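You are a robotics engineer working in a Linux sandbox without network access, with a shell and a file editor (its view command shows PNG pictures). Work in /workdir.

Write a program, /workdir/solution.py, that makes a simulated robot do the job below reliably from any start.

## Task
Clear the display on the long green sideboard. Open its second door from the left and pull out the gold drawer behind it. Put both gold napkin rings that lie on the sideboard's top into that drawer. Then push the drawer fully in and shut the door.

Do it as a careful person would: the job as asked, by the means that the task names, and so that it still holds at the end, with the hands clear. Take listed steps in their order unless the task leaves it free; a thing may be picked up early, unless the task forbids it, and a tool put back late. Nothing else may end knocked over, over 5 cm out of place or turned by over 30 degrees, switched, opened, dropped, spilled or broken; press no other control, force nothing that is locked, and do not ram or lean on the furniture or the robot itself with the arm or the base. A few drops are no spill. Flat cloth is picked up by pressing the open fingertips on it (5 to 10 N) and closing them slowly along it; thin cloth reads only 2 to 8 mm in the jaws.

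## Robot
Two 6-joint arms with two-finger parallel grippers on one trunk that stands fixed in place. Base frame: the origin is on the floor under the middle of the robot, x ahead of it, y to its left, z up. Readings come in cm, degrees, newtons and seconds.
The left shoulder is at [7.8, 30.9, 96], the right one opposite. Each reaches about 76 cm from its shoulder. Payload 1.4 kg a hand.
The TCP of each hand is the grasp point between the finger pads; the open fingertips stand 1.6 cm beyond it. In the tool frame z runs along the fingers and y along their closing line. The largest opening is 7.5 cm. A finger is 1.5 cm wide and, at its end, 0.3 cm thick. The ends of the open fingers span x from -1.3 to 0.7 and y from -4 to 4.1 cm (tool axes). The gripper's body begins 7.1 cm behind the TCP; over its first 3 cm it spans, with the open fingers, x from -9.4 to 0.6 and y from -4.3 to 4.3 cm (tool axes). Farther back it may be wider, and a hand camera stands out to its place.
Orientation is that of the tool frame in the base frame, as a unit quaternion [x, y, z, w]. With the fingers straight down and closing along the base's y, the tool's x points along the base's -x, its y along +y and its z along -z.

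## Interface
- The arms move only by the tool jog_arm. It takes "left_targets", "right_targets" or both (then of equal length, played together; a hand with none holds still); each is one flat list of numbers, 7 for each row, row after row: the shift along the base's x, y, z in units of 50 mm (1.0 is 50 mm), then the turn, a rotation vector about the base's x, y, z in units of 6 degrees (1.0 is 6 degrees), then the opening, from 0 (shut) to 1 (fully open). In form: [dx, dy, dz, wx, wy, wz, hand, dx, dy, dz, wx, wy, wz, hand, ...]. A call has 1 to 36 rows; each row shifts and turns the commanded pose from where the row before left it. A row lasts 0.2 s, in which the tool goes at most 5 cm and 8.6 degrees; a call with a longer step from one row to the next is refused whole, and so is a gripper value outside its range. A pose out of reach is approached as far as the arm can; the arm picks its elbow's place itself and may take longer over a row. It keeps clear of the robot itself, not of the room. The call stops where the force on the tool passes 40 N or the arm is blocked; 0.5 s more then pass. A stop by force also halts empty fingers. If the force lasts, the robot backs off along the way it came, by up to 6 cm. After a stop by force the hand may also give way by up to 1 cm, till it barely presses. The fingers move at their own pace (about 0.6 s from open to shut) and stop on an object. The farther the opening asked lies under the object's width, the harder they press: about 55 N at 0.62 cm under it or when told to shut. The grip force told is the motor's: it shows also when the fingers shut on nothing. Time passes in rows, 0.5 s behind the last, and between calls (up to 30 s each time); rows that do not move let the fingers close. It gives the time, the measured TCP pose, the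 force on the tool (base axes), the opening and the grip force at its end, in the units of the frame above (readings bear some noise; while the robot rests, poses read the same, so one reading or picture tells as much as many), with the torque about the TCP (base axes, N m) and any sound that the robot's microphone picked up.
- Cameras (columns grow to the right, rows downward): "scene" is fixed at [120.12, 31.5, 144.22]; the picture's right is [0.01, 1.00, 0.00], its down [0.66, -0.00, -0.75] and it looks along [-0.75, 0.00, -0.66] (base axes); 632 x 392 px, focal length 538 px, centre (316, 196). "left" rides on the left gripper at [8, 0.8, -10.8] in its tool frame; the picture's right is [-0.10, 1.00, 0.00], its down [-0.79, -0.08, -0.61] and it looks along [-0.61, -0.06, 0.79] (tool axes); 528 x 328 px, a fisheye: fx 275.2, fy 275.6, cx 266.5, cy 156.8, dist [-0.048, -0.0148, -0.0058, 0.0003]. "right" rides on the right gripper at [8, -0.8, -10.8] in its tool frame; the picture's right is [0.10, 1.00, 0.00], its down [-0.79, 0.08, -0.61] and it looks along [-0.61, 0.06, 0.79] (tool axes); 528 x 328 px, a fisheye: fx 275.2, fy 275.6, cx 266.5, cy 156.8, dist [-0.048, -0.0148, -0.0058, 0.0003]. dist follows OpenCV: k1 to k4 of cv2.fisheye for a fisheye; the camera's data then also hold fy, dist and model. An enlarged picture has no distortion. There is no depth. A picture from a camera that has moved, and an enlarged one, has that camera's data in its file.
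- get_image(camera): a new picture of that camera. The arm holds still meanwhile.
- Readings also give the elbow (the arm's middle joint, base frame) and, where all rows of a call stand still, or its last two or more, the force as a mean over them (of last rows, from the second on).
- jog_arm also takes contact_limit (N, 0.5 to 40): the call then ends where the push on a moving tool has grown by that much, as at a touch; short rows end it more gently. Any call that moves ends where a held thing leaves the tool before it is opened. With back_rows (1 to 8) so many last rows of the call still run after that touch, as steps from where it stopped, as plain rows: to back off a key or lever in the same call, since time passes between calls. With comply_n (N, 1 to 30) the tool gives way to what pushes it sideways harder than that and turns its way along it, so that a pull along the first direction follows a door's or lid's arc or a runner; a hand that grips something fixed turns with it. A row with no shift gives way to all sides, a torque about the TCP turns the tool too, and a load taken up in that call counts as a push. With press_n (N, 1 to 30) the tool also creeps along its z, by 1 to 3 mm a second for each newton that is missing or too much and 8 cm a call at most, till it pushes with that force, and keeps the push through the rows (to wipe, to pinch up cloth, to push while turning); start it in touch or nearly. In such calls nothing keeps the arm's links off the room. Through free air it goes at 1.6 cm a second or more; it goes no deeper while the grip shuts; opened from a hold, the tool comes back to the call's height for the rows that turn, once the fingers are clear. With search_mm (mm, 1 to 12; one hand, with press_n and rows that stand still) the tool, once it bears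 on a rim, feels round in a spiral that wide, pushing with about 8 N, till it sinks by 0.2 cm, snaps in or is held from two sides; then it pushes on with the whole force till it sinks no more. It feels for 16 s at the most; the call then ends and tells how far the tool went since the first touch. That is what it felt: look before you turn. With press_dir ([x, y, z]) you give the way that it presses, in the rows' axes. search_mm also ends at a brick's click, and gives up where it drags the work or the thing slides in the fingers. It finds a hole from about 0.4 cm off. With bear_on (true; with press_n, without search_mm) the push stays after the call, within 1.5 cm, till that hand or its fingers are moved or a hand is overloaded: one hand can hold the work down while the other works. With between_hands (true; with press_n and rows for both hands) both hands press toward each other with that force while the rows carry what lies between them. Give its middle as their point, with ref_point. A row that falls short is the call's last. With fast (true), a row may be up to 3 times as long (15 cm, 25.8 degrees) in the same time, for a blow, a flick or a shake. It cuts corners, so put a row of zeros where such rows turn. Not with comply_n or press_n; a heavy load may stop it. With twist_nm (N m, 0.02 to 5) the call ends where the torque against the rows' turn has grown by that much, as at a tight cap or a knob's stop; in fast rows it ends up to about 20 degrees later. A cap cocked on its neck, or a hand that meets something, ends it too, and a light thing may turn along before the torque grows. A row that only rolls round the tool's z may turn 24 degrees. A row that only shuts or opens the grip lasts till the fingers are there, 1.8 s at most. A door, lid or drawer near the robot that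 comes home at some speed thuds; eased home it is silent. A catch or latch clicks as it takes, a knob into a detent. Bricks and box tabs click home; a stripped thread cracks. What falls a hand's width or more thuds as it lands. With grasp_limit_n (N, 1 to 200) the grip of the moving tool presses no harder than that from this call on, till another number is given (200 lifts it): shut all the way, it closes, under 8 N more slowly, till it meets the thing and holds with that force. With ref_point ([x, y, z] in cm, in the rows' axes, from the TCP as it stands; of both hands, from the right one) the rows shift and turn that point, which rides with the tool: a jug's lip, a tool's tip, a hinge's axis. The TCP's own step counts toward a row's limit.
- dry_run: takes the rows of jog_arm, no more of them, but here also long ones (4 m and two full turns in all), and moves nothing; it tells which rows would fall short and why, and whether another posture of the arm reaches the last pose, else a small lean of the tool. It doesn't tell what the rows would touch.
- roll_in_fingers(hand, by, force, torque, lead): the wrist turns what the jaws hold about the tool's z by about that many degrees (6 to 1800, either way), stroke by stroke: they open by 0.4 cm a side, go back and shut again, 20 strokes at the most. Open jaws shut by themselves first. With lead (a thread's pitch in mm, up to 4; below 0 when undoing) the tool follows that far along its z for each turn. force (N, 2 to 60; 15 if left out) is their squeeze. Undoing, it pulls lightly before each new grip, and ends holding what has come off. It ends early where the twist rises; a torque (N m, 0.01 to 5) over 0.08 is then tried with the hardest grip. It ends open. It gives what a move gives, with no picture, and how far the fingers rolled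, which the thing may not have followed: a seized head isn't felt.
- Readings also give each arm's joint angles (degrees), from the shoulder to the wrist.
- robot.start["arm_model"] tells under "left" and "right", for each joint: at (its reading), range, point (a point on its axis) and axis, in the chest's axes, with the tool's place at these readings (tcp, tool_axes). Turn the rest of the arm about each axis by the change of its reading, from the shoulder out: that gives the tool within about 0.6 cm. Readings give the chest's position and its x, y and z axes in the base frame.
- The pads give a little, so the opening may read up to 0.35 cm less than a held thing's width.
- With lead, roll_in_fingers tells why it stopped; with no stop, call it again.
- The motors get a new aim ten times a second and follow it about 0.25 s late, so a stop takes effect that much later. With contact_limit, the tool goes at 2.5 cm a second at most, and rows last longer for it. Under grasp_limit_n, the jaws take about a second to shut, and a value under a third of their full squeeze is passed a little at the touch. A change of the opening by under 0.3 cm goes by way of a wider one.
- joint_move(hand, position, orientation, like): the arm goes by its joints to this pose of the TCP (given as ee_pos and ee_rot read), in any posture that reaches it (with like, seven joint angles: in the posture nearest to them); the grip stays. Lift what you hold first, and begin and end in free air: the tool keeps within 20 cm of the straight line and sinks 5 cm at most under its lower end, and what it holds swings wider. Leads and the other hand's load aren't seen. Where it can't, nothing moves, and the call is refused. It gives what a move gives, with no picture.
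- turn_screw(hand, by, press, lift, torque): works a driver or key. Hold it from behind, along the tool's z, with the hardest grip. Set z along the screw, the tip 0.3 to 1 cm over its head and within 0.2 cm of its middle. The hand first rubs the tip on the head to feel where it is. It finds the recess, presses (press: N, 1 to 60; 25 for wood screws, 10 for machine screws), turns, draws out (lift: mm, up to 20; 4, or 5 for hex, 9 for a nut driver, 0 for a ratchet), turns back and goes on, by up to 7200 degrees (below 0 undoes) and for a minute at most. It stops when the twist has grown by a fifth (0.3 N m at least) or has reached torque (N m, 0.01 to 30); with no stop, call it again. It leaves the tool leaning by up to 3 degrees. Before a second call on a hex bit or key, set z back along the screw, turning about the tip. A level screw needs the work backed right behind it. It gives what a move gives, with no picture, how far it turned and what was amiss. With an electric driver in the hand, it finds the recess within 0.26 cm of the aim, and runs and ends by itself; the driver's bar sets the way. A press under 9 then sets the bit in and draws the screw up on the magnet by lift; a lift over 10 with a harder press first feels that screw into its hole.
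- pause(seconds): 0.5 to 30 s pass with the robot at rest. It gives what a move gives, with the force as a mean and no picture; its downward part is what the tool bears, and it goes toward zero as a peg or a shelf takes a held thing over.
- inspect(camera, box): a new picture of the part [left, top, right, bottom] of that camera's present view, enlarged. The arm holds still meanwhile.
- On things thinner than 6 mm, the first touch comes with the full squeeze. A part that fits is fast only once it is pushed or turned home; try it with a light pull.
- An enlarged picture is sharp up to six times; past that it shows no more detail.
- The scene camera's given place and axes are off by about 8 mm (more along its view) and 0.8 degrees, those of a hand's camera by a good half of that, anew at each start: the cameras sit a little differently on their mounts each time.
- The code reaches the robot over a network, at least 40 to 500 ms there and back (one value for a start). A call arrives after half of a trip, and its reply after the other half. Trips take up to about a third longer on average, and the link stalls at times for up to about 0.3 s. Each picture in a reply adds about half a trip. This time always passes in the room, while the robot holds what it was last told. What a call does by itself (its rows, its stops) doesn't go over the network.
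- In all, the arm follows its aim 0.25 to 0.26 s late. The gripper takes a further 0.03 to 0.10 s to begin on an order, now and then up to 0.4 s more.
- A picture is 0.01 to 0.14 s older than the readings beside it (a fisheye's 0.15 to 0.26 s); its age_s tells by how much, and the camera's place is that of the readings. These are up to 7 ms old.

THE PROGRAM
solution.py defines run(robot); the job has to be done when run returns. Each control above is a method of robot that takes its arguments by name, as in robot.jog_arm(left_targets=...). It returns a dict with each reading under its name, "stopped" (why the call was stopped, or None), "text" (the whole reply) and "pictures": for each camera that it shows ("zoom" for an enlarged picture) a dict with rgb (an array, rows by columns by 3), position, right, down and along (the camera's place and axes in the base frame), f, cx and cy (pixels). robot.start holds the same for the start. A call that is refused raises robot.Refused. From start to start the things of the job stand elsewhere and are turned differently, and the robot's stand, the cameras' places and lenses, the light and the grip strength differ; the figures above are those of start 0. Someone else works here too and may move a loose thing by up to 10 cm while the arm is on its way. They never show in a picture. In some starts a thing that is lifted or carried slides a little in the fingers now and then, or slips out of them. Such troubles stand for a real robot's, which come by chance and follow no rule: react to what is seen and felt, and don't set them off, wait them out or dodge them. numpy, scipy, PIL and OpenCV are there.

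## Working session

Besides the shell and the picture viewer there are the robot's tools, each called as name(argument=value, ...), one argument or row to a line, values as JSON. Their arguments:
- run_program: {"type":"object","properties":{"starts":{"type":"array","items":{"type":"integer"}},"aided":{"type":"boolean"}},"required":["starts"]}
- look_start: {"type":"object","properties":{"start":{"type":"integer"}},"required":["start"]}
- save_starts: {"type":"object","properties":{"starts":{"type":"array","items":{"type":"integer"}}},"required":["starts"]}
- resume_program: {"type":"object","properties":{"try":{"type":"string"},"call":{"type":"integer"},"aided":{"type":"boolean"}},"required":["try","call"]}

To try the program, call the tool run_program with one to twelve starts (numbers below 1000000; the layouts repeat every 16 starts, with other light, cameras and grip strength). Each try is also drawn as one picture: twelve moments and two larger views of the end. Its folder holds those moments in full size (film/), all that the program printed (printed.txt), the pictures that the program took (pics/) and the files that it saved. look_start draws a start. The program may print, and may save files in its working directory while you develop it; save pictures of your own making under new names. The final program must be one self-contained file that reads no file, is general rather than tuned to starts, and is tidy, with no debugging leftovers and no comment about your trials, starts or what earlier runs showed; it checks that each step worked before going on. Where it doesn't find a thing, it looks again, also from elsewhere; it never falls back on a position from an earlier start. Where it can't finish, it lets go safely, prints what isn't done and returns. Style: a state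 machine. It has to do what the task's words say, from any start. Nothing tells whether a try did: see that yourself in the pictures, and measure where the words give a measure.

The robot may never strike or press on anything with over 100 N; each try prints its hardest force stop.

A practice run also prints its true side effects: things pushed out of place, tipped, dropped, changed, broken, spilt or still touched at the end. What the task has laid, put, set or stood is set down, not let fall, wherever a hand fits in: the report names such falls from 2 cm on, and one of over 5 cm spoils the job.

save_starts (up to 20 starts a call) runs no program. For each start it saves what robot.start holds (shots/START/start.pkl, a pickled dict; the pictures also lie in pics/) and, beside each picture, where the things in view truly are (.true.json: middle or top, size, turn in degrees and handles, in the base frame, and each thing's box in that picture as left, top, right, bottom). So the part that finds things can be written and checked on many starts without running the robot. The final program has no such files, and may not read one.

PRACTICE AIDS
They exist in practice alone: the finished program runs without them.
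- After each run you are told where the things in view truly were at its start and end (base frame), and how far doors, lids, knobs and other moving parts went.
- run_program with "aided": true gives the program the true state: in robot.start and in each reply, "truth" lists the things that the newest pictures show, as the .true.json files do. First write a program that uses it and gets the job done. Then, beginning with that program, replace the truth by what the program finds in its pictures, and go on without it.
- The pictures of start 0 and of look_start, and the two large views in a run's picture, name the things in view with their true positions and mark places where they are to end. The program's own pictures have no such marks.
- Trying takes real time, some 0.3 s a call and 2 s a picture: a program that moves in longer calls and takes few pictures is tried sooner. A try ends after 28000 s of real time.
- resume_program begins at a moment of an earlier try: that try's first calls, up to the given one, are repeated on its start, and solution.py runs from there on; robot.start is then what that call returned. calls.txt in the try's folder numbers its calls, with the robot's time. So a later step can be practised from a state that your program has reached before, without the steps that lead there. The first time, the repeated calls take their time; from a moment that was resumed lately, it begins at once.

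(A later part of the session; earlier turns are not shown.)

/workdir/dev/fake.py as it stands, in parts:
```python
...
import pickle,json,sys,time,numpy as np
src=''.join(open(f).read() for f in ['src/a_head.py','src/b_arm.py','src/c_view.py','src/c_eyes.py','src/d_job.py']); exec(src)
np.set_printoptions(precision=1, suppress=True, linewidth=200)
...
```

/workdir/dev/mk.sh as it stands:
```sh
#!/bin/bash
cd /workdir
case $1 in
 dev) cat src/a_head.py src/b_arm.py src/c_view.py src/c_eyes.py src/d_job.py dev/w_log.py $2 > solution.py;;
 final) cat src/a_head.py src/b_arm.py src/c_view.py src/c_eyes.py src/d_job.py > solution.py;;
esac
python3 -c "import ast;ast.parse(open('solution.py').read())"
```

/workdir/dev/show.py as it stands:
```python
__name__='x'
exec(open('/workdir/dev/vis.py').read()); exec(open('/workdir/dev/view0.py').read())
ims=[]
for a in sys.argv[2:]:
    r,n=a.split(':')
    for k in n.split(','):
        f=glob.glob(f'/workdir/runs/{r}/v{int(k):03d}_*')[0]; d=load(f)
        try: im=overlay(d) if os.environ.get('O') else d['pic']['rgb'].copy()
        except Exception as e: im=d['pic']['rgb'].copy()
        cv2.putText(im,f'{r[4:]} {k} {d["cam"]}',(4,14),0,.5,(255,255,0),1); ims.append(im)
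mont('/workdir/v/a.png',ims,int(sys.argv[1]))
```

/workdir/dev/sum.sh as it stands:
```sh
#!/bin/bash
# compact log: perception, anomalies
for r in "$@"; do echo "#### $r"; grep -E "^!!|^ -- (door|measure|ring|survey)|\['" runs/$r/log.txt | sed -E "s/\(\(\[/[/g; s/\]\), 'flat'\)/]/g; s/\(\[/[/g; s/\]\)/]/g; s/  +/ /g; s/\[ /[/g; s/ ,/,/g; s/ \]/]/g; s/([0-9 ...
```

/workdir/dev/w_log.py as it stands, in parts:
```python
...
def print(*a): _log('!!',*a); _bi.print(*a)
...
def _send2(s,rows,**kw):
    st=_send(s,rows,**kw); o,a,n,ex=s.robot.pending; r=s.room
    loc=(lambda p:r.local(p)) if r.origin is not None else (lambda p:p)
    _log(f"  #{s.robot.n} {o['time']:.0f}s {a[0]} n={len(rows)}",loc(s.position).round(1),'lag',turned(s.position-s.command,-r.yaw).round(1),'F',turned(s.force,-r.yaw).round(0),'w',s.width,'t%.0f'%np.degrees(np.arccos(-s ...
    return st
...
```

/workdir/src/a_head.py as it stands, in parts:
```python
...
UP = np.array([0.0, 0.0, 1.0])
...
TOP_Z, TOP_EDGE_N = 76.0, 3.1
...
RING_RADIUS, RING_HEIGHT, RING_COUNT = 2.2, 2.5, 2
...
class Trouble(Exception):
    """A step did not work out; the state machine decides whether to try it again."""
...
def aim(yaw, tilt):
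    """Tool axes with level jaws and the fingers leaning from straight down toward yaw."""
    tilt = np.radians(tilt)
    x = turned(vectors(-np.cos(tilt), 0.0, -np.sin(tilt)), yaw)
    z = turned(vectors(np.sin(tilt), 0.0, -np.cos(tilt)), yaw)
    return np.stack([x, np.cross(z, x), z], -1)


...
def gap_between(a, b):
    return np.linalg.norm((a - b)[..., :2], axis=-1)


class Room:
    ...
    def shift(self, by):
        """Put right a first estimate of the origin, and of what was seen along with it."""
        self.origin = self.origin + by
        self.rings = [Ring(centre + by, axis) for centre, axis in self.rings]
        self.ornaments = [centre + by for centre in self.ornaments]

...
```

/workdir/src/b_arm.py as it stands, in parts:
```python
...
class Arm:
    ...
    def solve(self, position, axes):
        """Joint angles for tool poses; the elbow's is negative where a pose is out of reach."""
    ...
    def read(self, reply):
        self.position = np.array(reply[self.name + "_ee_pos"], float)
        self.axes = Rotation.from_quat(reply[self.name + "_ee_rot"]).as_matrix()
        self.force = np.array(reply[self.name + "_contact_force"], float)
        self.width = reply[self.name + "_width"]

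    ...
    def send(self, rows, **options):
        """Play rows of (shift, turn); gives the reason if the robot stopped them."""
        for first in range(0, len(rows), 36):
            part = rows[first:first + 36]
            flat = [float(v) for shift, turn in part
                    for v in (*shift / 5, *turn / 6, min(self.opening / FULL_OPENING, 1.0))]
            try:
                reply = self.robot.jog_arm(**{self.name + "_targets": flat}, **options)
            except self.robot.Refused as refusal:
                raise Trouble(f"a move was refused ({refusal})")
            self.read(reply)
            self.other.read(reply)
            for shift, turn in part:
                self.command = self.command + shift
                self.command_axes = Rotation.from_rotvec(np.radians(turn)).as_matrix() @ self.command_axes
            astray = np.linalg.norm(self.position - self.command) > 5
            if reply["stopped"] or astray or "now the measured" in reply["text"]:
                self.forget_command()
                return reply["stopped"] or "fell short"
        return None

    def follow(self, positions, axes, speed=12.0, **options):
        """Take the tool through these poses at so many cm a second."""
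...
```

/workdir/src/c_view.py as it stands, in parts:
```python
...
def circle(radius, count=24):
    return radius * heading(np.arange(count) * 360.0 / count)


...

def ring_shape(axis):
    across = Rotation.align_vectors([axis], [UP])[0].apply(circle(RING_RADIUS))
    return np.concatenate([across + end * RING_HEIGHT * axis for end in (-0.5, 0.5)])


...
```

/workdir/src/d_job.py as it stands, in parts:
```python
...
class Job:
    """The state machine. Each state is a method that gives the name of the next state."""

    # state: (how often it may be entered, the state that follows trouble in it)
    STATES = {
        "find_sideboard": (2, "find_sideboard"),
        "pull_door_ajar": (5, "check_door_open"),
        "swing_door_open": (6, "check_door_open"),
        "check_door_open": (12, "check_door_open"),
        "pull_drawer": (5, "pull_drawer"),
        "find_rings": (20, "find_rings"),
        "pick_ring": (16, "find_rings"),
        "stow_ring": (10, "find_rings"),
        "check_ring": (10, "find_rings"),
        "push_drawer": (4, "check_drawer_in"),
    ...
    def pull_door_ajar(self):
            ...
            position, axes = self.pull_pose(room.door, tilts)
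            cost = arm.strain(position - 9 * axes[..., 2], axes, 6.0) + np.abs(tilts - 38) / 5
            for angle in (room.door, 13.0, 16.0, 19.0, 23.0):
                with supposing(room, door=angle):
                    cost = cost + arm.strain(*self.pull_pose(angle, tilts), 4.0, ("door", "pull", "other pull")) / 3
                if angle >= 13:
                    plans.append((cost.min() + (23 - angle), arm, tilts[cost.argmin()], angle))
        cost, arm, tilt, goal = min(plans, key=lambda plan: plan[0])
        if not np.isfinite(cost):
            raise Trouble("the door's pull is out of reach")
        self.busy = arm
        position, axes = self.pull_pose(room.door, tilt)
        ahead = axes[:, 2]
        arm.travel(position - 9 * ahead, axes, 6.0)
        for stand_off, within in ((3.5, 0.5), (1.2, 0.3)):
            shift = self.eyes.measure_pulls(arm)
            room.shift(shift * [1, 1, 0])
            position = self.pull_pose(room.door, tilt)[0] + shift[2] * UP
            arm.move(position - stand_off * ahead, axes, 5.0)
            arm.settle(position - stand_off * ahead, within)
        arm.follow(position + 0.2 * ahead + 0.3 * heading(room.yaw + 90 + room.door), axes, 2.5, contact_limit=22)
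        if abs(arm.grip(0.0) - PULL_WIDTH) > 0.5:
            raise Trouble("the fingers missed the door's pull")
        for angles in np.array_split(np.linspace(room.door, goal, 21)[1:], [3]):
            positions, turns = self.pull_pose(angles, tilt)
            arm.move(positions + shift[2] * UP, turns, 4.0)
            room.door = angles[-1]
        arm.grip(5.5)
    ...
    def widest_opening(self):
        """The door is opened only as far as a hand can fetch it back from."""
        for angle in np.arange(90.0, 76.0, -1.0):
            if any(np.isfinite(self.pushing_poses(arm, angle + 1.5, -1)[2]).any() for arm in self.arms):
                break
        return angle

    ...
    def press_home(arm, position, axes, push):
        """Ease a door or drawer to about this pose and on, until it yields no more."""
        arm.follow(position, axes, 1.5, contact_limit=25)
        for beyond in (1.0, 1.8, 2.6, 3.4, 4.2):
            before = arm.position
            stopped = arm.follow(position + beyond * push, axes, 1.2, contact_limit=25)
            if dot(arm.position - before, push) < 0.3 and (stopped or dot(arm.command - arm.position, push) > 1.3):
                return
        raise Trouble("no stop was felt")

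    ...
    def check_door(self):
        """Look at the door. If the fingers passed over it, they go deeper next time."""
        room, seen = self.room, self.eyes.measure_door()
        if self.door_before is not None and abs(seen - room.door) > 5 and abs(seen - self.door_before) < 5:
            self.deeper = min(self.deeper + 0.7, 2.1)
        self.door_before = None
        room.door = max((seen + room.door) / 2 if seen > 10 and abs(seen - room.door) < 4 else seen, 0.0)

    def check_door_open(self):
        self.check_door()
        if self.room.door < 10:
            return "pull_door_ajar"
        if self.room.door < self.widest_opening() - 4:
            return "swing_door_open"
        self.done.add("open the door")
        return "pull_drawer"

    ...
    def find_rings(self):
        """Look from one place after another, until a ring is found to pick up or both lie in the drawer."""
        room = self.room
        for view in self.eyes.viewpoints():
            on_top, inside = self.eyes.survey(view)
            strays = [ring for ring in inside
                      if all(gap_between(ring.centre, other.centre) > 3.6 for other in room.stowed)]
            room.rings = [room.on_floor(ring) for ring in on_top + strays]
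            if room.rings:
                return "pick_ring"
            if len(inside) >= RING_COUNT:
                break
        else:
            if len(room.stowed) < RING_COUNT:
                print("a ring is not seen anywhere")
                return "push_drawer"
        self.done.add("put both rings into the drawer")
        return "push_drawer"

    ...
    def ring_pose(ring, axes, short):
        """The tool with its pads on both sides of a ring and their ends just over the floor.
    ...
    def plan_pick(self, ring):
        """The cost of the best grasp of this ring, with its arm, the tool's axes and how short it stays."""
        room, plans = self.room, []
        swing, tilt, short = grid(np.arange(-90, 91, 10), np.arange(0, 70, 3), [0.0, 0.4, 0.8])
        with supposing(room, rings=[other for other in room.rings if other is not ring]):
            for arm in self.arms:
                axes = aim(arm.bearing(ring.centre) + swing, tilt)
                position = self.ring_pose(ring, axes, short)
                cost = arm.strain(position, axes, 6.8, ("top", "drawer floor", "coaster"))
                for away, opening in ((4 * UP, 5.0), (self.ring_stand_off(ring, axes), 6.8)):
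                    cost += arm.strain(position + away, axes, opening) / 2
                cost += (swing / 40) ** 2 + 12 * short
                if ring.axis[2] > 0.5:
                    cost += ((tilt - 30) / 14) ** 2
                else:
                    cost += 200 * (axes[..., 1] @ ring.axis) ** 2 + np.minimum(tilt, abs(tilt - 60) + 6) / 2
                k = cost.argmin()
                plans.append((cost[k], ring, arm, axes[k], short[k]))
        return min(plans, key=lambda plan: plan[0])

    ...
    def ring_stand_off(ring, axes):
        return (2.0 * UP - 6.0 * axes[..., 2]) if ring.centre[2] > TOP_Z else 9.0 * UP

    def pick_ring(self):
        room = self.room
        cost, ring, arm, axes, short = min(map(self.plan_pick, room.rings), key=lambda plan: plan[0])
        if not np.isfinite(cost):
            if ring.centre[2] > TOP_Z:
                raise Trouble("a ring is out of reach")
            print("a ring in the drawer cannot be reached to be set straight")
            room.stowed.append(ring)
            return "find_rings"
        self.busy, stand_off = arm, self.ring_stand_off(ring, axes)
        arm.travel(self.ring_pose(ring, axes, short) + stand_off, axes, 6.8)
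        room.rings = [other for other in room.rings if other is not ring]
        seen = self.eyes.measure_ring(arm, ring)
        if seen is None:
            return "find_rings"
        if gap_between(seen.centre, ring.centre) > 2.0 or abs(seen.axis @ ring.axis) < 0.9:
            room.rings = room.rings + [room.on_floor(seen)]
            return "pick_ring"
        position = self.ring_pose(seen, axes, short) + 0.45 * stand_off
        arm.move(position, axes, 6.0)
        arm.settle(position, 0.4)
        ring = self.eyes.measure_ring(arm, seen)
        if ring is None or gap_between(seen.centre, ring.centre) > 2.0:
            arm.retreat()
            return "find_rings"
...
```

View /workdir/v/a.png

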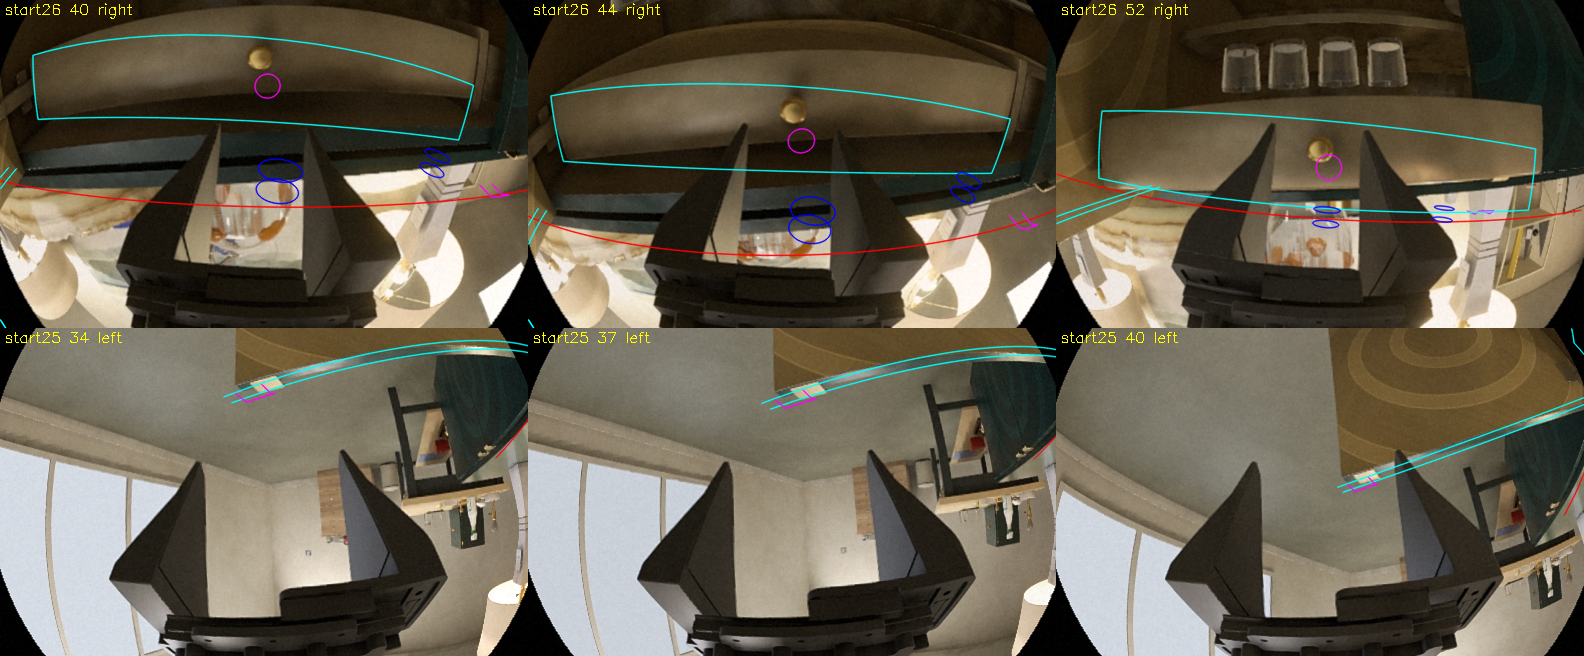

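```bash
cd /workdir && python3 - <<'E'
def sub(f,*pairs):
    s=open(f).read()
    for a,b in pairs:
        assert s.count(a)==1,(f,a,s.count(a))
        s=s.replace(a,b)
    open(f,'w').write(s)
sub('src/c_view.py',('''def ring_shape(axis):
    across = Rotation.align_vectors([axis], [UP])[0].apply(circle(RING_RADIUS))
    return np.concatenate([across + end * RING_HEIGHT * axis for end in (-0.5, 0.5)])''',
'''def ring_shape(axis):
    """The part of a ring that shows its colour; its very rim blends with what lies behind."""
    across = Rotation.align_vectors([axis], [UP])[0].apply(circle(RING_RADIUS))
    return 0.94 * np.concatenate([across + end * RING_HEIGHT * axis for end in (-0.5, 0.5)])'''))
sub('src/b_arm.py',('''astray or "now the measured" in reply["text"]:''','''astray or "now the measured" in reply["text"] or "out of reach" in reply["text"]:'''))
sub('src/d_job.py',
('"pull_door_ajar": (5,','"pull_door_ajar": (7,'),
('''            room.shift(shift * [1, 1, 0])
''','''            room.shift(shift * [1, 1, 0])
            if np.linalg.norm(shift[:2]) > 1.8:
                return "pull_door_ajar"
'''),
('abs(seen - room.door) < 4 else','abs(seen - room.door) < 6 else'),
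('if self.room.door < self.widest_opening() - 4:','if self.room.door < min(self.widest_opening() - 4, 83.0):'),
('stopped = arm.follow(position + beyond * push, axes, 1.2, contact_limit=25)','stopped = arm.follow(position + beyond * push, axes, 0.6, contact_limit=25)'),
('''            if room.rings:
                return "pick_ring"
            if len(inside) >= RING_COUNT:
                break
        else:
            if len(room.stowed) < RING_COUNT:
                print("a ring is not seen anywhere")
                return "push_drawer"
''','''            if any(np.isfinite(self.plan_pick(ring)[0]) for ring in room.rings):
                return "pick_ring"
            if len(inside) >= RING_COUNT and not on_top:
                break
        else:
            if len(room.stowed) < RING_COUNT:
                print("a ring is not seen anywhere within reach")
                return "push_drawer"
'''),
('''        """The cost of the best grasp of this ring, with its arm, the tool's axes and how short it stays."""
''','''        """The cost of the best grasp of this ring, with its arm, the tool's axes and how short it stays.

        A grasp that stays too short still serves to look at the ring from near by.
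        """
'''),
('np.arange(0, 70, 3), [0.0, 0.4, 0.8])','np.arange(0, 76, 3), [0.0, 0.4, 0.8, 1.1, 2.2, 3.5])'),
('cost += (swing / 40) ** 2 + 12 * short','cost += (swing / 40) ** 2 + 12 * short + 100 * np.maximum(short - 0.8, 0)'),
('''        return (2.0 * UP - 6.0 * axes[..., 2]) if ring.centre[2] > TOP_Z else 9.0 * UP
''','''        """From where the ring is looked at: behind the grasp, and with the camera over the top's edge."""
        if ring.centre[2] < TOP_Z:
            return 9.0 * UP
        return (2.0 + 13.0 * np.maximum(0.57 + axes[..., 2, 2:], 0.0)) * UP - 6.0 * axes[..., 2]
'''),
('''        if not np.isfinite(cost):
            if ring.centre[2] > TOP_Z:
                raise Trouble("a ring is out of reach")
            print("a ring in the drawer cannot be reached to be set straight")
            room.stowed.append(ring)
            return "find_rings"
''','''        if not np.isfinite(cost):
            raise Trouble("a ring is out of reach")
'''),
('''        if gap_between(seen.centre, ring.centre) > 2.0 or abs(seen.axis @ ring.axis) < 0.9:
''','''        if gap_between(seen.centre, ring.centre) > leeway or abs(seen.axis @ ring.axis) < 0.9 or short > 1.5:
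'''),
('''        self.busy, stand_off = arm, self.ring_stand_off(ring, axes)
''','''        self.busy, stand_off = arm, self.ring_stand_off(ring, axes)
        leeway = 2.0 if arm.solve(self.ring_pose(ring, axes, short), axes)[2] > 35 else 0.7
'''),
)
sub('dev/w_log.py',("[e[:110] for e in ex]","[e[:330 if 'reach' in e else 60] for e in ex]"))
E
grep -n "axes\[..., 2, 2:\]" src/d_job.py; python3 - <<'E'
exec(open('/workdir/src/a_head.py').read())
for t in (30,55,69,75):
    a=aim(0,t); print(t,a[...,2,2:], a[2,2])
E
```

```text
427:        return (2.0 + 13.0 * np.maximum(0.57 + axes[..., 2, 2:], 0.0)) * UP - 6.0 * axes[..., 2]
30 [-0.8660254] -0.8660254037844387
55 [-0.57357644] -0.5735764363510462
69 [-0.35836795] -0.3583679495453004
75 [-0.25881905] -0.25881904510252074
```

```bash
cd /workdir && cat > dev/sub.py <<'E'
def sub(f,*pairs):
    f='/workdir/src/'+f; s=open(f).read()
    for a,b in pairs:
        assert s.count(a)==1,(f,a,s.count(a))
        s=s.replace(a,b)
    open(f,'w').write(s)
E
python3 - <<'E'
exec(open('/workdir/dev/sub.py').read())
sub('d_job.py',('''            if len(inside) >= RING_COUNT and not on_top:
''','''            room.stowed += room.rings[len(on_top):]
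            if len(inside) >= RING_COUNT and not on_top:
'''))
E
dev/mk.sh dev; (python3 dev/fake.py 0 1 2 3 4 5 6 7 | tail -12) & (python3 dev/fake.py 8 9 10 11 12 13 14 31 | tail -12); wait
```

```text
start 8 The job is done.
start 9 The job is done.
start 10 The job is done.
start 11 The job is done.
start 12 The job is done.
start 13 The job is done.
start 14 The job is done.
start 31 The job is done.
start 0 The job is done.
start 1 The job is done.
start 2 The job is done.
start 3 The job is done.
start 4 The job is done.
start 5 The job is done.
start 6 The job is done.
start 7 The job is done.
```

run_program(
  starts=[26,25,16,18,21,22],
  aided=true,
)

```text
start 26: the program ran to its end; ended at 293 s after 131 calls; force stops 0; side effects: none; picture: runs/012_start26/film.png
truly, at the start (base frame, cm): second sideboard door middle [66.7, -2.3, 48.4], turned to 0.0 degrees (shut 0.0, open 100.0); napkin ring middle [73.6, 2.0, 77.2], turned 128.0 degrees; napkin ring middle [78.8, 27.2, 77.2], turned -45.0 degrees
truly, at the end (base frame, cm): second sideboard door middle [66.7, -2.3, 48.4], turned to -0.0 degrees (shut 0.0, open 100.0); coaster drawer middle [89.8, -0.9, 64.8], slid to -0.0 (shut 0.0, open 28.0); napkin ring middle [80.7, -0.8, 65.2], turned 148.0 degrees; napkin ring middle [81.2, -8.4, 65.2], turned -52.0 degrees
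truly, parts that move: second sideboard door turns from 0 (shut) to 100 (open) degrees: 0 at the start, 0 to 88.8 on the way, -0 at the end; first sideboard door turns from 0 (shut) to 108 (open) degrees: 0 at the start, 0 to 0 on the way, 0 at the end; coaster drawer slides from 0 (shut) to 280 (open) mm: 0 at the start, 0 to 217.7 on the way, -0 at the end; napkin drawer slides from 0 (shut) to 280 (open) mm: 0 at the start, 0 to 0 on the way, 0 at the end; left lamp price tag turns from -2 (shut) to 150 (open) degrees: -0 at the start, -0 to -0 on the way, -0 at the end; third sideboard door turns from 0 (shut) to 100 (open) degrees: 0 at the start, 0 to 0 on the way, 0 at the end
The job is done.

start 25: the program ran to its end; ended at 366 s after 150 calls; force stops 0; side effects: none; picture: runs/012_start25/film.png
truly, at the start (base frame, cm): second sideboard door middle [52.3, 46.7, 48.4], turned to 0.0 degrees (shut 0.0, open 100.0); napkin ring middle [35.1, 61.0, 77.2], turned 141.0 degrees; napkin ring middle [26.6, 64.3, 77.2], turned 42.0 degrees; small marble obelisk middle [17.2, 67.0, 80.5], turned 0.0 degrees; left lamp price tag middle [10.5, 71.2, 111.6], turned to -0.0 degrees (shut -2.0, open 150.0); left marble lamp middle [4.8, 71.2, 114.3], turned 0.0 degrees
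truly, at the end (base frame, cm): second sideboard door middle [52.3, 46.7, 48.4], turned to -0.0 degrees (shut 0.0, open 100.0); small marble obelisk middle [17.2, 67.0, 80.5], turned 0.0 degrees; left marble lamp middle [4.8, 71.2, 114.3], turned 0.0 degrees; left lamp price tag middle [10.5, 71.2, 111.6], turned to -0.0 degrees (shut -2.0, open 150.0)
truly, parts that move: second sideboard door turns from 0 (shut) to 100 (open) degrees: 0 at the start, 0 to 87.5 on the way, -0 at the end; left lamp price tag turns from -2 (shut) to 150 (open) degrees: -0 at the start, -0 to -0 on the way, -0 at the end; first sideboard door turns from 0 (shut) to 108 (open) degrees: 0 at the start, 0 to 0 on the way, 0 at the end; coaster drawer slides from 0 (shut) to 280 (open) mm: 0 at the start, 0 to 223.6 on the way, 1 at the end; napkin drawer slides from 0 (shut) to 280 (open) mm: 0 at the start, 0 to 0 on the way, 0 at the end
The job is done.

start 16: the program ran to its end; ended at 341 s after 152 calls; force stops 0; side effects: none; picture: runs/012_start16/film.png
truly, at the start (base frame, cm): second sideboard door middle [57.3, 61.7, 48.4], turned to 0.0 degrees (shut 0.0, open 100.0); napkin ring middle [34.4, 69.8, 77.2], turned -10.0 degrees; napkin ring middle [27.8, 76.1, 77.2], turned 69.0 degrees; small marble obelisk middle [19.3, 82.0, 80.5], turned 0.0 degrees; left marble lamp middle [9.8, 86.2, 114.3], turned 0.0 degrees
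truly, at the end (base frame, cm): second sideboard door middle [57.3, 61.7, 48.4], turned to -0.0 degrees (shut 0.0, open 100.0)
truly, parts that move: second sideboard door turns from 0 (shut) to 100 (open) degrees: 0 at the start, 0 to 84.3 on the way, -0 at the end; first sideboard door turns from 0 (shut) to 108 (open) degrees: 0 at the start, 0 to 0 on the way, 0 at the end; coaster drawer slides from 0 (shut) to 280 (open) mm: 0 at the start, 0 to 248.4 on the way, -0 at the end; napkin drawer slides from 0 (shut) to 280 (open) mm: 0 at the start, 0 to 0 on the way, 0 at the end; left lamp price tag turns from -2 (shut) to 150 (open) degrees: -0 at the start, -0 to -0 on the way, -0 at the end
The job is done.

start 18: the program ran to its end; ended at 373 s after 135 calls; force stops 0; side effects: none; picture: runs/012_start18/film.png
truly, at the start (base frame, cm): second sideboard door middle [55.8, 10.2, 48.4], turned to 0.0 degrees (shut 0.0, open 100.0); napkin ring middle [55.2, 29.1, 77.2], turned 59.0 degrees; napkin ring middle [37.4, 38.0, 77.2], turned -140.0 degrees; small marble obelisk middle [51.8, 42.9, 80.5], turned -45.0 degrees; left lamp price tag middle [43.6, 57.1, 111.6], turned to -0.0 degrees (shut -2.0, open 150.0); left marble lamp middle [39.6, 61.1, 114.3], turned -45.0 degrees
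truly, at the end (base frame, cm): second sideboard door middle [55.8, 10.2, 48.4], turned to -0.0 degrees (shut 0.0, open 100.0); coaster drawer middle [71.2, 27.5, 64.8], slid to -0.0 (shut 0.0, open 28.0); left marble lamp middle [39.6, 61.1, 114.3], turned -45.0 degrees; left lamp price tag middle [43.6, 57.1, 111.6], turned to -0.0 degrees (shut -2.0, open 150.0); small marble obelisk middle [51.8, 42.9, 80.5], turned -45.0 degrees; napkin drawer middle [37.3, 61.4, 64.8], slid to 0.0 (shut 0.0, open 28.0)
truly, parts that move: second sideboard door turns from 0 (shut) to 100 (open) degrees: 0 at the start, 0 to 86.9 on the way, -0 at the end; left lamp price tag turns from -2 (shut) to 150 (open) degrees: -0 at the start, -0 to -0 on the way, -0 at the end; first sideboard door turns from 0 (shut) to 108 (open) degrees: 0 at the start, 0 to 0 on the way, 0 at the end; coaster drawer slides from 0 (shut) to 280 (open) mm: 0 at the start, 0 to 220.9 on the way, -0 at the end; napkin drawer slides from 0 (shut) to 280 (open) mm: 0 at the start, 0 to 0 on the way, 0 at the end
The job is done.

start 21: the program ran to its end; ended at 270 s after 127 calls; force stops 0; side effects: none; picture: runs/012_start21/film.png
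truly, at the start (base frame, cm): second sideboard door middle [62.9, 31.3, 48.4], turned to 0.0 degrees (shut 0.0, open 100.0); napkin ring middle [61.0, 51.6, 77.2], turned -98.0 degrees; napkin ring middle [54.7, 58.9, 77.2], turned 11.0 degrees; small marble obelisk middle [53.7, 69.3, 80.5], turned -45.0 degrees
truly, at the end (base frame, cm): second sideboard door middle [62.9, 31.3, 48.4], turned to -0.0 degrees (shut 0.0, open 100.0)
truly, parts that move: second sideboard door turns from 0 (shut) to 100 (open) degrees: 0 at the start, 0 to 90 on the way, -0 at the end; first sideboard door turns from 0 (shut) to 108 (open) degrees: 0 at the start, 0 to 0 on the way, 0 at the end; coaster drawer slides from 0 (shut) to 280 (open) mm: 0 at the start, 0 to 226.5 on the way, -0 at the end; napkin drawer slides from 0 (shut) to 280 (open) mm: 0 at the start, 0 to 0 on the way, 0 at the end; left lamp price tag turns from -2 (shut) to 150 (open) degrees: -0 at the start, -0 to -0 on the way, -0 at the end; third sideboard door turns from 0 (shut) to 100 (open) degrees: 0 at the start, 0 to 0 on the way, 0 at the end
The job is done.

start 22: the program ran to its end; ended at 307 s after 132 calls; force stops 1, the hardest at 40 N; side effects: none; picture: runs/012_start22/film.png
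truly, at the start (base frame, cm): second sideboard door middle [62.9, 17.2, 48.4], turned to 0.0 degrees (shut 0.0, open 100.0); napkin ring middle [55.9, 28.4, 77.2], turned -112.0 degrees; napkin ring middle [52.0, 46.7, 77.2], turned -55.0 degrees; small marble obelisk middle [53.5, 55.4, 80.5], turned -45.0 degrees; left marble lamp middle [46.7, 68.2, 114.3], turned -45.0 degrees; left lamp price tag middle [50.7, 64.1, 111.6], turned to -0.0 degrees (shut -2.0, open 150.0)
truly, at the end (base frame, cm): second sideboard door middle [62.9, 17.2, 48.4], turned to -0.0 degrees (shut 0.0, open 100.0); small marble obelisk middle [53.5, 55.4, 80.5], turned -45.0 degrees; left marble lamp middle [46.7, 68.2, 114.3], turned -45.0 degrees; left lamp price tag middle [50.7, 64.1, 111.6], turned to -0.0 degrees (shut -2.0, open 150.0)
truly, parts that move: second sideboard door turns from 0 (shut) to 100 (open) degrees: 0 at the start, 0 to 91 on the way, -0 at the end; left lamp price tag turns from -2 (shut) to 150 (open) degrees: -0 at the start, -0 to -0 on the way, -0 at the end; first sideboard door turns from 0 (shut) to 108 (open) degrees: 0 at the start, 0 to 0 on the way, 0 at the end; coaster drawer slides from 0 (shut) to 280 (open) mm: 0 at the start, 0 to 221.4 on the way, -0 at the end; napkin drawer slides from 0 (shut) to 280 (open) mm: 0 at the start, 0 to 0 on the way, 0 at the end
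The job is done.
```

```bash
cd /workdir; dev/sum.sh 012_start22 012_start25 012_start16 | cut -c1-190
```

```text
#### 012_start22
 -- survey #6 [[[9.2, 5.3, 77.3], [-6., 15.3, 77.2]], []] orn [[-11., 22.]] co [] TRUE [[6.8, 8.4, 77.2], [-8.7, 18.8, 77.2]]
 -- measure_pulls #9 [0.48 3.03 -0.37] [45.18, 27.15, -0.], (315.77))
 -- measure_pulls #12 [-0.03 0.24 -0.2] [45.66, 30.18, -0.], (315.77))
 -- measure_pulls #15 [-0.12 0.28 -0.15] [45.63, 30.42, -0.], (315.77))
 -- door_angle #26 23.60 [22.8, 0.0]
 -- door_angle #39 88.64 [91.0, 0.0]
 -- measure_knob #43 [20.3 4.22 66.9] 
 -- measure_knob #47 [20.16 4.52 67.01] 
 -- measure_knob #56 [20.42 -17.18 67.31] 
 -- survey #60 [[[9.2, 6.5, 75.3], 'SIDE -246'), [-6.5, 16.6, 75.1]], []] orn [[-11., 22.]] co [[38., -5.]] TRUE [[9.1, 5.6, 77.2], [-6.5, 16., 77.2]]
 -- survey #62 [[[9.5, 5., 76.2], 'SIDE -316'), [-6.5, 16.6, 75.1]], []] orn [[-11., 22.]] co [[38., -5.]] TRUE [[9.1, 5.6, 77.2], [-6.5, 16., 77.2]]
 -- ring #65 [-6.3 16.3 77.3]  orn [[-11., 22.]] TRUE [[9.1, 5.6, 77.2], [-6.5, 16., 77.2]]
 -- ring #69 [-6.3 16.1 77.3]  orn [[-11., 22.]] TRUE [[9.1, 5.6, 77.2], [-6.5, 16., 77.2]]
 -- survey #80 [[[9.6, 4.8, 76.9]], [[20.8, -5.2, 65.1]]] orn [[-11., 22.]] co [[38., -5.]] TRUE [[9.1, 5.6, 77.2], [19.9, -4.4, 65.2]]
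 -- survey #82 [[[9.6, 4.8, 76.9]], [[20.7, -5.2, 65.2]]] orn [[-11., 22.]] co [[38., -5.]] TRUE [[9.1, 5.6, 77.2], [19.9, -4.4, 65.2]]
 -- ring #85 [9.3 5.4 77.7]  orn [[-11., 22.]] TRUE [[9.1, 5.6, 77.2], [19.9, -4.4, 65.2]]
 -- ring #89 [9. 5.3 77.6]  orn [[-11., 22.]] TRUE [[9.1, 5.6, 77.2], [19.9, -4.4, 65.2]]
 -- survey #99 [[], [[11.7, -6.5, 65.4], [20.8, -5., 65.4]]] orn [[-11., 22.]] co [[6., -5.], [38., -5.]] TRUE [[10.9, -5.9, 65.6], [19.9, -4.4, 65.2]]
 -- survey #101 [[], [[11.7, -6.4, 65.3], [20.7, -5.1, 65.4]]] orn [[-11., 22.]] co [[6., -5.], [38., -5.]] TRUE [[10.9, -5.9, 65.6], [19.9, -4.4, 65.2]]
 -- measure_knob #114 [20.18 4.34 66.98] 
 #123 284s r n=14 [6.3 -4. 72.5] lag [0.2 0. 0.4] F [1. -4. 4.] w 0.0 t60 e46 ['heard: click']
 #126 293s r n=7 [10.4 0.3 72.5] lag [0. 0. 0.] F [0. 5. -1.] w 0.0 t62 e18 ['stopped in row 6 (right hand): the force on the tool passed ']
 -- door_angle #131 0.08 [-0.0, -0.0]
!! The job is done.
#### 012_start25
 -- survey #6 [[[4.6, 16.9, 77.2], [-4.2, 20.3, 77.2]], []] orn [[-14., 23.]] co [] TRUE [[4.5, 14.1, 77.2], [-4., 17.4, 77.2]]
 -- measure_pulls #9 [-1.06 -3.41 0.02] [30.49, 46.89, 0.], (359.72))
 -- measure_pulls #12 [0.12 0.05 -0.19] [29.43, 43.48, 0.], (359.72))
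 -- measure_pulls #15 [0.16 0.05 -0.26] [29.55, 43.52, 0.], (359.72))
 -- door_angle #25 15.85 [16.4, 0.0]
 -- door_angle #36 86.70 [87.5, 0.0]
 -- measure_knob #39 [20.87 4.83 66.43] 
 -- measure_knob #43 [21.04 5.61 66.26] 
 -- measure_knob #51 [21.14 -16.5 66.36] 
 -- survey #55 [[[-2.2, 21.5, 77.8], [-4.5, 25.2, 76.1], 'SIDE -280')], []] orn [[-14., 23.]] co [[4., -3.], [36., -5.]] TRUE [[5.3, 17.5, 77.2], [-3.2, 20.7, 77.2]]
 -- survey #57 [[[-2.3, 21.6, 77.7], [-4.6, 25.4, 76.1], 'SIDE -200')], []] orn [[-14., 23.]] co [[36., -5.], [4., -3.]] TRUE [[5.3, 17.5, 77.2], [-3.2, 20.7, 77.2]]
 -- ring #60 [-3.7 19.5 77.4]  orn [[-14., 23.]] TRUE [[5.3, 17.5, 77.2], [-3.2, 20.7, 77.2]]
 -- ring #63 [-3.7 19.8 76.8]  orn [[-14., 23.]] TRUE [[5.3, 17.5, 77.2], [-3.2, 20.7, 77.2]]
 -- ring #66 [-3.5 19.9 76.8]  orn [[-14., 23.]] TRUE [[5.3, 17.5, 77.2], [-3.2, 20.7, 77.2]]
 -- survey #76 [[], [[17.6, -6.5, 65.4]]] orn [[-14., 23.]] co [[4., -3.], [35., -5.]] TRUE [[5.3, 17.5, 77.2], [18.6, -6.4, 65.2]]
 -- survey #78 [[], [[17.7, -6.5, 65.2]]] orn [[-14., 23.]] co [[4., -3.], [35., -5.]] TRUE [[5.3, 17.5, 77.2], [18.6, -6.4, 65.2]]
 -- survey #80 [[[4.5, 16.9, 77.2]], [[18.4, -7., 65.2]]] orn [[-14., 23.]] co [[5., -5.], [37., -4.]] TRUE [[5.3, 17.5, 77.2], [18.6, -6.4, 65.2]]
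 -- ring #83 [4.8 16.7 76.9]  orn [[-14., 23.]] TRUE [[5.3, 17.5, 77.2], [18.6, -6.4, 65.2]]
 -- measure_ring #86 None 
 -- survey #88 [[[9., 25.4, 76.5]], []] orn [[-14., 23.]] co [[5., -5.], [37., -4.]] TRUE [[8.7, 26.3, 77.2], [18.6, -6.4, 65.2]]
 -- ring #91 [8.7 25.6 76.8]  orn [[-14., 23.]] TRUE [[8.7, 26.3, 77.2], [18.6, -6.4, 65.2]]
 -- ring #94 [8.7 25.7 76.9]  orn [[-14., 23.]] TRUE [[8.7, 26.3, 77.2], [18.6, -6.4, 65.2]]
 -- survey #104 [[], [[25.5, -6.4, 65.2]]] orn [[-14., 23.]] co [[5., -5.], [36., -5.]] TRUE [[26.3, -6.3, 65.2], [18.6, -6.4, 65.2]]
 -- survey #106 [[], [[25.4, -6.4, 65.3]]] orn [[-14., 23.]] co [[5., -5.], [36., -5.]] TRUE [[26.3, -6.3, 65.2], [18.6, -6.4, 65.2]]
 -- survey #108 [[[-7., 40., 77.2]], [[26.2, -7., 65.2], [18.5, -7., 65.2]]] orn [[-14., 23.]] co [[36., -5.], [5., -5.]] TRUE [[26.3, -6.3, 65.2], [18.6, -6.4, 65.2]]
 #110 244s l n=43 [-7.2 36.8 85.3] lag [-0.3 0.2 -0.1] F [-3. -4. 0.] w 6.78 t29 e56 ['the left forearm leant on something, up to 16 N']
 -- measure_ring #112 None 
 -- survey #114 [[], []] orn [[-14., 23.]] co [[36., -5.], [5., -5.]] TRUE [[26.3, -6.3, 65.2], [18.6, -6.4, 65.2]]
 -- survey #116 [[], [[26.2, -7., 65.2], [18.4, -7., 65.2]]] orn [[-14., 23.]] co [[36., -5.], [5., -5.]] TRUE [[26.3, -6.3, 65.2], [18.6, -6.4, 65.2]]
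 -- measure_knob #131 [21.08 5.37 66.27] 
 #141 346s l n=10 [5.9 -1.4 72.9] lag [0.3 -0.1 0.] F [-1. -2. 0.] w 0.0 t5 e103 ['heard: click']
 -- door_angle #149 0.09 [-0.0, 0.1]
!! The job is done.
#### 012_start16
 -- survey #6 [[[-0.8, 10.7, 77.2], [-7.3, 17., 77.2]], []] orn [[-16., 23.]] co [] TRUE [[-1.6, 11.5, 77.2], [-8.1, 17.8, 77.2]]
 -- measure_pulls #9 [-1.06 1.15 0.65] [36.06, 58.33, 0.], (0.44))
 -- measure_pulls #12 [-0.14 0.23 0.47] [35., 59.48, 0.], (0.44))
 -- door_angle #23 22.86 [23.2, 0.0]
 -- door_angle #35 82.86 [81.1, 0.0]
 -- measure_knob #38 [20.39 3.98 67.05] 
 -- measure_knob #43 [20.41 4. 67.] 
 -- measure_knob #52 [19.22 -12.81 73.7] 
 -- measure_knob #56 [20.39 -16.23 67.2] 
 -- measure_knob #60 [20.52 -16.44 67.13] 
 -- measure_knob #68 [20.47 -20.89 67.16] 
 -- survey #72 [[[-8., 19.8, 77.6]], []] orn [[-16., 23.]] co [[37., -7.], [5., -6.]] TRUE [[-0.4, 10.1, 77.2], [-6.9, 16.4, 77.2]]
 -- survey #74 [[[-7.7, 19.3, 77.8]], []] orn [[-16., 23.]] co [[37., -7.], [5., -6.]] TRUE [[-0.4, 10.1, 77.2], [-6.9, 16.4, 77.2]]
 -- ring #77 [-7.6 16.9 78.3]  orn [[-16., 23.]] TRUE [[-0.4, 10.1, 77.2], [-6.9, 16.4, 77.2]]
 -- ring #80 [-7.3 17.6 78.1]  orn [[-16., 23.]] TRUE [[-0.4, 10.1, 77.2], [-6.9, 16.4, 77.2]]
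 -- ring #84 [-7.4 17.4 78.1]  orn [[-16., 23.]] TRUE [[-0.4, 10.1, 77.2], [-6.9, 16.4, 77.2]]
 -- survey #94 [[], [[18.8, -4.3, 65.2]]] orn [[-16., 23.]] co [[5., -6.], [37., -7.]] TRUE [[-0.4, 10.1, 77.2], [18.6, -5.3, 65.2]]
 -- survey #96 [[], [[18.8, -4.3, 65.3]]] orn [[-16., 23.]] co [[5., -6.], [37., -7.]] TRUE [[-0.4, 10.1, 77.2], [18.6, -5.3, 65.2]]
 -- survey #98 [[[-0.7, 10.4, 77.2]], [[18.2, -4.6, 65.2]]] orn [[-16., 23.]] co [[36., -7.], [5., -7.]] TRUE [[-0.4, 10.1, 77.2], [18.6, -5.3, 65.2]]
 -- ring #101 [-0.8 11.1 78.1]  orn [[-16., 27.]] TRUE [[-0.4, 10.1, 77.2], [18.6, -5.3, 65.2]]
 -- ring #105 [-0.9 11.1 78.]  orn [[-16., 27.]] TRUE [[-0.4, 10.1, 77.2], [18.6, -5.3, 65.2]]
 -- survey #115 [[], [[26.7, -4.6, 65.3]]] orn [[-16., 27.]] co [[5., -7.], [37., -7.]] TRUE [[26.3, -5.3, 65.2], [18.6, -5.3, 65.2]]
 -- survey #117 [[], [[26.8, -4.5, 65.3]]] orn [[-16., 27.]] co [[5., -7.], [37., -7.]] TRUE [[26.3, -5.3, 65.2], [18.6, -5.3, 65.2]]
 -- survey #119 [[], [[18.2, -4.6, 65.2], [25.9, -4.5, 65.2]]] orn [[-16., 23.]] co [[36., -7.], [5., -7.]] TRUE [[26.3, -5.3, 65.2], [18.6, -5.3, 65.2]]
 #126 258s l n=12 [25.7 5.1 65.5] lag [1.7 -1.2 1.2] F [-6. -6. 7.] w 0.0 t86 e45 ['heard: thud']
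 -- measure_knob #133 [20.43 3.95 66.96] 
 #142 315s l n=8 [6.1 -4.6 73.3] lag [0.3 0.1 0.5] F [-3. -3. 1.] w 0.0 t16 e82 ['heard: click']
 -- door_angle #151 0.01 [-0.0, -0.0]
!! The job is done.
```

```bash
cd /workdir && for r in 012_start26 012_start18 012_start21; do dev/sum.sh $r | grep -v survey | cut -c1-170; done
```

```text
#### 012_start26
 -- measure_pulls #9 [-0.13 0.93 0.41] [64.63, 18.62, 0.], (270.0))
 -- measure_pulls #13 [0.22 0.49 0.28] [64.49, 19.55, 0.], (270.0))
 -- door_angle #26 21.69 [22.3, 0.0]
 -- door_angle #38 91.60 [88.8, 0.0]
 -- measure_knob #43 [21.47 4.33 64.67] 
 -- measure_knob #47 [21.41 4.19 64.42] 
 -- measure_knob #55 [21.42 -17.52 65.61] 
 -- ring #65 [18.1 8.5 78.4]  orn [[-10., 23.]] TRUE [[18., 8.9, 77.2], [-7.2, 14.1, 77.2]]
 -- ring #68 [18.2 8.5 78.4]  orn [[-10., 23.]] TRUE [[18., 8.9, 77.2], [-7.2, 14.1, 77.2]]
 -- ring #72 [18. 8.6 78.2]  orn [[-10., 23.]] TRUE [[18., 8.9, 77.2], [-7.2, 14.1, 77.2]]
 -- ring #87 [-7.4 13.9 78.4]  orn [[-10., 23.]] TRUE [[20.8, -5.8, 65.2], [-7.2, 14.1, 77.2]]
 -- ring #91 [-7.4 13.6 78.3]  orn [[-10., 23.]] TRUE [[20.8, -5.8, 65.2], [-7.2, 14.1, 77.2]]
 #107 216s l n=13 [10.9 4.4 66.] lag [0.3 -0.4 -0.2] F [-2. -9. 7.] w 0.0 t74 e46 ['heard: thud']
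 #108 218s l n=9 [11.2 4.3 65.6] lag [0. 0. 0.] F [2. 3. -2.] w 0.0 t73 e44 ['stopped in row 7 (left hand): the force on the tool changed ']
 -- measure_knob #115 [21.37 4.29 64.41] 
 #123 270s r n=24 [17. -2.9 72.1] lag [-0.1 0.1 0.4] F [-2. 2. -0.] w 0.0 t72 e66 ['heard: click']
 #126 280s r n=7 [22.4 0.4 72.2] lag [0. 0. 0.] F [1. -2. 2.] w 0.0 t71 e65 ['stopped in row 7 (right hand): the force on the tool changed']
 -- door_angle #130 -0.15 [-0.0, -0.0]
!! The job is done.
#### 012_start18
 -- measure_pulls #9 [0.17 2.85 2.22] [37.34, 23.12, 0.], (315.27))
 -- measure_pulls #12 [-0.07 0.1 2.15] [37.51, 25.97, 0.], (315.27))
 -- measure_pulls #16 [0.47 -0.11 1.8] [37.44, 26.07, 0.], (315.27))
 -- door_angle #26 26.74 [23.2, 0.0]
 -- door_angle #40 90.18 [86.9, 0.0]
 -- measure_knob #44 [22.02 4.33 66.38] 
 -- measure_knob #48 [22.33 4.36 66.33] 
 -- measure_knob #56 [22.46 -17.76 66.43] 
 -- ring #65 [-8.2 8.3 77.]  orn [[-4., 23.]] TRUE [[10.1, 14.4, 77.2], [-8.8, 8.2, 77.2]]
 -- ring #68 [-8.1 8.4 76.9]  orn [[-4., 23.]] TRUE [[10.1, 14.4, 77.2], [-8.8, 8.2, 77.2]]
 -- ring #84 [10.6 14.5 77.]  orn [[-1., 21.]] TRUE [[10.1, 14.4, 77.2], [18., -7.1, 65.2]]
 -- ring #88 [10.5 14.7 77.]  orn [[-1., 21.]] TRUE [[10.1, 14.4, 77.2], [18., -7.1, 65.2]]
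 #108 271s r n=13 [30.9 4. 65.4] lag [0.4 -0.7 -1.] F [-2. -10. 5.] w 0.0 t73 e40 ['heard: thud']
 #109 273s r n=9 [31.1 3.8 64.7] lag [0. 0. 0.] F [0. -0. -1.] w 0.0 t72 e38 ['stopped in row 6 (right hand): the force on the tool changed']
 -- measure_knob #117 [22.35 4.54 66.32] 
 #127 348s r n=18 [6.2 -4.3 72.4] lag [0.3 0. 0.7] F [0. -3. 3.] w 0.0 t60 e82 ['heard: click']
 -- door_angle #134 -0.04 [-0.0, -0.0]
!! The job is done.
#### 012_start21
 -- measure_pulls #9 [1.3 0.79 0.] [44.34, 44.7, 0.], (315.5))
 -- measure_pulls #12 [-0.01 0.12 -0.09] [45.63, 45.49, 0.], (315.5))
 -- door_angle #22 22.11 [22.8, 0.0]
 -- door_angle #34 90.76 [90.0, 0.0]
 -- measure_knob #37 [20.91 4.72 67.01] 
 -- measure_knob #41 [20.71 5.04 67.05] 
 -- measure_knob #49 [20.94 -17.44 67.1] 
 -- ring #58 [-3.1 16.5 77.3]  orn [[-11., 23.]] TRUE [[0.9, 21.5, 77.2], [-2.8, 15.8, 77.2]]
 -- ring #62 [-3.1 16.4 77.2]  orn [[-11., 23.]] TRUE [[0.9, 21.5, 77.2], [-2.8, 15.8, 77.2]]
 -- ring #79 [0.8 22. 77.4]  orn [[-11., 23.]] TRUE [[0.9, 21.5, 77.2], [20.7, -5.6, 65.2]]
 -- ring #85 [0.7 21.9 77.4]  orn [[-11., 23.]] TRUE [[0.9, 21.5, 77.2], [20.7, -5.6, 65.2]]
 -- measure_knob #109 [20.66 4.89 67.04] 
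 #118 250s l n=23 [6.1 -5. 72.3] lag [-0. -0.2 -0.5] F [4. 4. -3.] w 0.0 t14 e87 ['heard: click']
 -- door_angle #126 0.03 [-0.0, -0.0]
!! The job is done.
```

```bash
cd /workdir && grep -E "#12[3-7] " runs/012_start22/log.txt | cut -c1-140; grep -E "#(4[4-9]|5[0-9]|6[0-9]) |end pull_dr" runs/012_start16/log.txt | cut -c1-130; python3 dev/show.py 3 012_start25:55,108,112 012_start16:52 012_start22:60,80
```

```text
  #123 284s r n=14 [ 6.3 -4.  72.5] lag [0.2 0.  0.4] F [ 1. -4.  4.] w 0.0 t60 e46 ['heard: click']
  #124 288s r n=20 [10.5 -0.6 72.4] lag [-0.3  0.1  0.6] F [-1. -4.  4.] w 0.0 t66 e34 
  #125 291s r n=9 [10.5  0.5 72.5] lag [-0.3  0.1  0.8] F [  0. -14.   6.] w 0.0 t66 e25 
  #126 293s r n=7 [10.4  0.3 72.5] lag [0. 0. 0.] F [ 0.  5. -1.] w 0.0 t62 e18 ['stopped in row 6 (right hand): the force on the tool passe
  #127 295s r n=8 [10.7 -2.2 78.3] lag [ 0.3 -0.  -1.2] F [-0.  3. -1.] w 0.0 t62 e44 
  #44 95s l n=3 [20.2  2.3 67.2] lag [ 0.2 -0.1  0.8] F [-5. -3.  6.] w 4.46 t86 e57 
  #45 96s l n=1 [20.   2.3 66.7] lag [ 0.1 -0.1  0.7] F [-4. -2.  5.] w 4.46 t85 e57 
  #46 98s l n=4 [20.5  4.2 66.7] lag [ 0.3 -0.   0.8] F [-5. -3.  5.] w 4.46 t86 e51 
  #47 100s l n=3 [20.6  4.2 66.6] lag [ 0.4 -0.   0.7] F [-1. -2.  1.] w 1.73 t85 e52 
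  #48 106s l n=29 [ 20.4 -17.3  66.3] lag [0.5 1.  0.3] F [ 6.  3. -0.] w 1.66 t85 e78 
  #49 108s l n=3 [ 20. -18.  66.] lag [0.1 0.2 0. ] F [ 1.  1. -1.] w 4.46 t85 e78 
  #50 110s l n=4 [ 18.2 -20.7  65.1] lag [-0.2  0.4 -0.4] F [ 2.  1. -4.] w 4.46 t85 e82 
 -- measure_knob #52 [ 19.22 -12.81  73.7 ] 
  #53 114s l n=5 [ 18.  -20.5  72. ] lag [ 0.1  0.2 -0.4] F [ 3. -0. -4.] w 4.46 t85 e94 
   end pull_drawer cpu 1.1 door 82.4 drawer 16.8 true [82.9, 20.72]
  #54 116s l n=6 [ 20.5 -19.7  70.4] lag [0.1 0.1 0.5] F [-11.   3.   4.] w 4.46 t65 e34 
 -- measure_knob #56 [ 20.39 -16.23  67.2 ] 
  #57 119s l n=2 [ 20.7 -19.7  69.4] lag [0.3 0.3 0.7] F [-9.  3.  3.] w 4.46 t65 e31 
  #58 120s l n=1 [ 20.5 -19.9  68.8] lag [0.3 0.3 0.8] F [-12.   5.   5.] w 4.46 t65 e30 
 -- measure_knob #60 [ 20.52 -16.44  67.13] 
  #61 123s l n=3 [ 20.6 -18.3  67.6] lag [0.4 0.  0.7] F [ 7. -2. -2.] w 4.46 t65 e34 
  #62 125s l n=4 [ 20.7 -16.6  66.6] lag [ 0.4 -0.   0.5] F [ 3. -2. -0.] w 4.46 t65 e36 
  #63 127s l n=3 [ 20.7 -16.6  66.4] lag [ 0.5 -0.   0.3] F [ 2. -1. -1.] w 1.76 t65 e37 
  #64 129s l n=8 [ 20.7 -21.2  66.5] lag [ 0.4  1.  -0. ] F [-4.  4.  0.] w 1.74 t55 e36 
  #65 131s l n=3 [ 20.4 -21.8  66.7] lag [0.1 0.5 0.2] F [-5.  2.  1.] w 4.45 t55 e36 
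  #66 132s l n=4 [ 20.3 -24.5  68.3] lag [0.2 0.4 0.2] F [-1.  1. -1.] w 4.45 t55 e32 
 -- measure_knob #68 [ 20.47 -20.89  67.16] 
  #69 136s l n=5 [ 20.  -24.4  75.2] lag [-0.   0.3 -0.5] F [10. -2. -3.] w 4.45 t55 e37 
   end pull_drawer cpu 0.5 door 82.4 drawer 21.4 true [84.3, 24.84]
   end pull_drawer cpu 0.5 door 82.4 drawer 21.4 true [84.3, 24.84]
```

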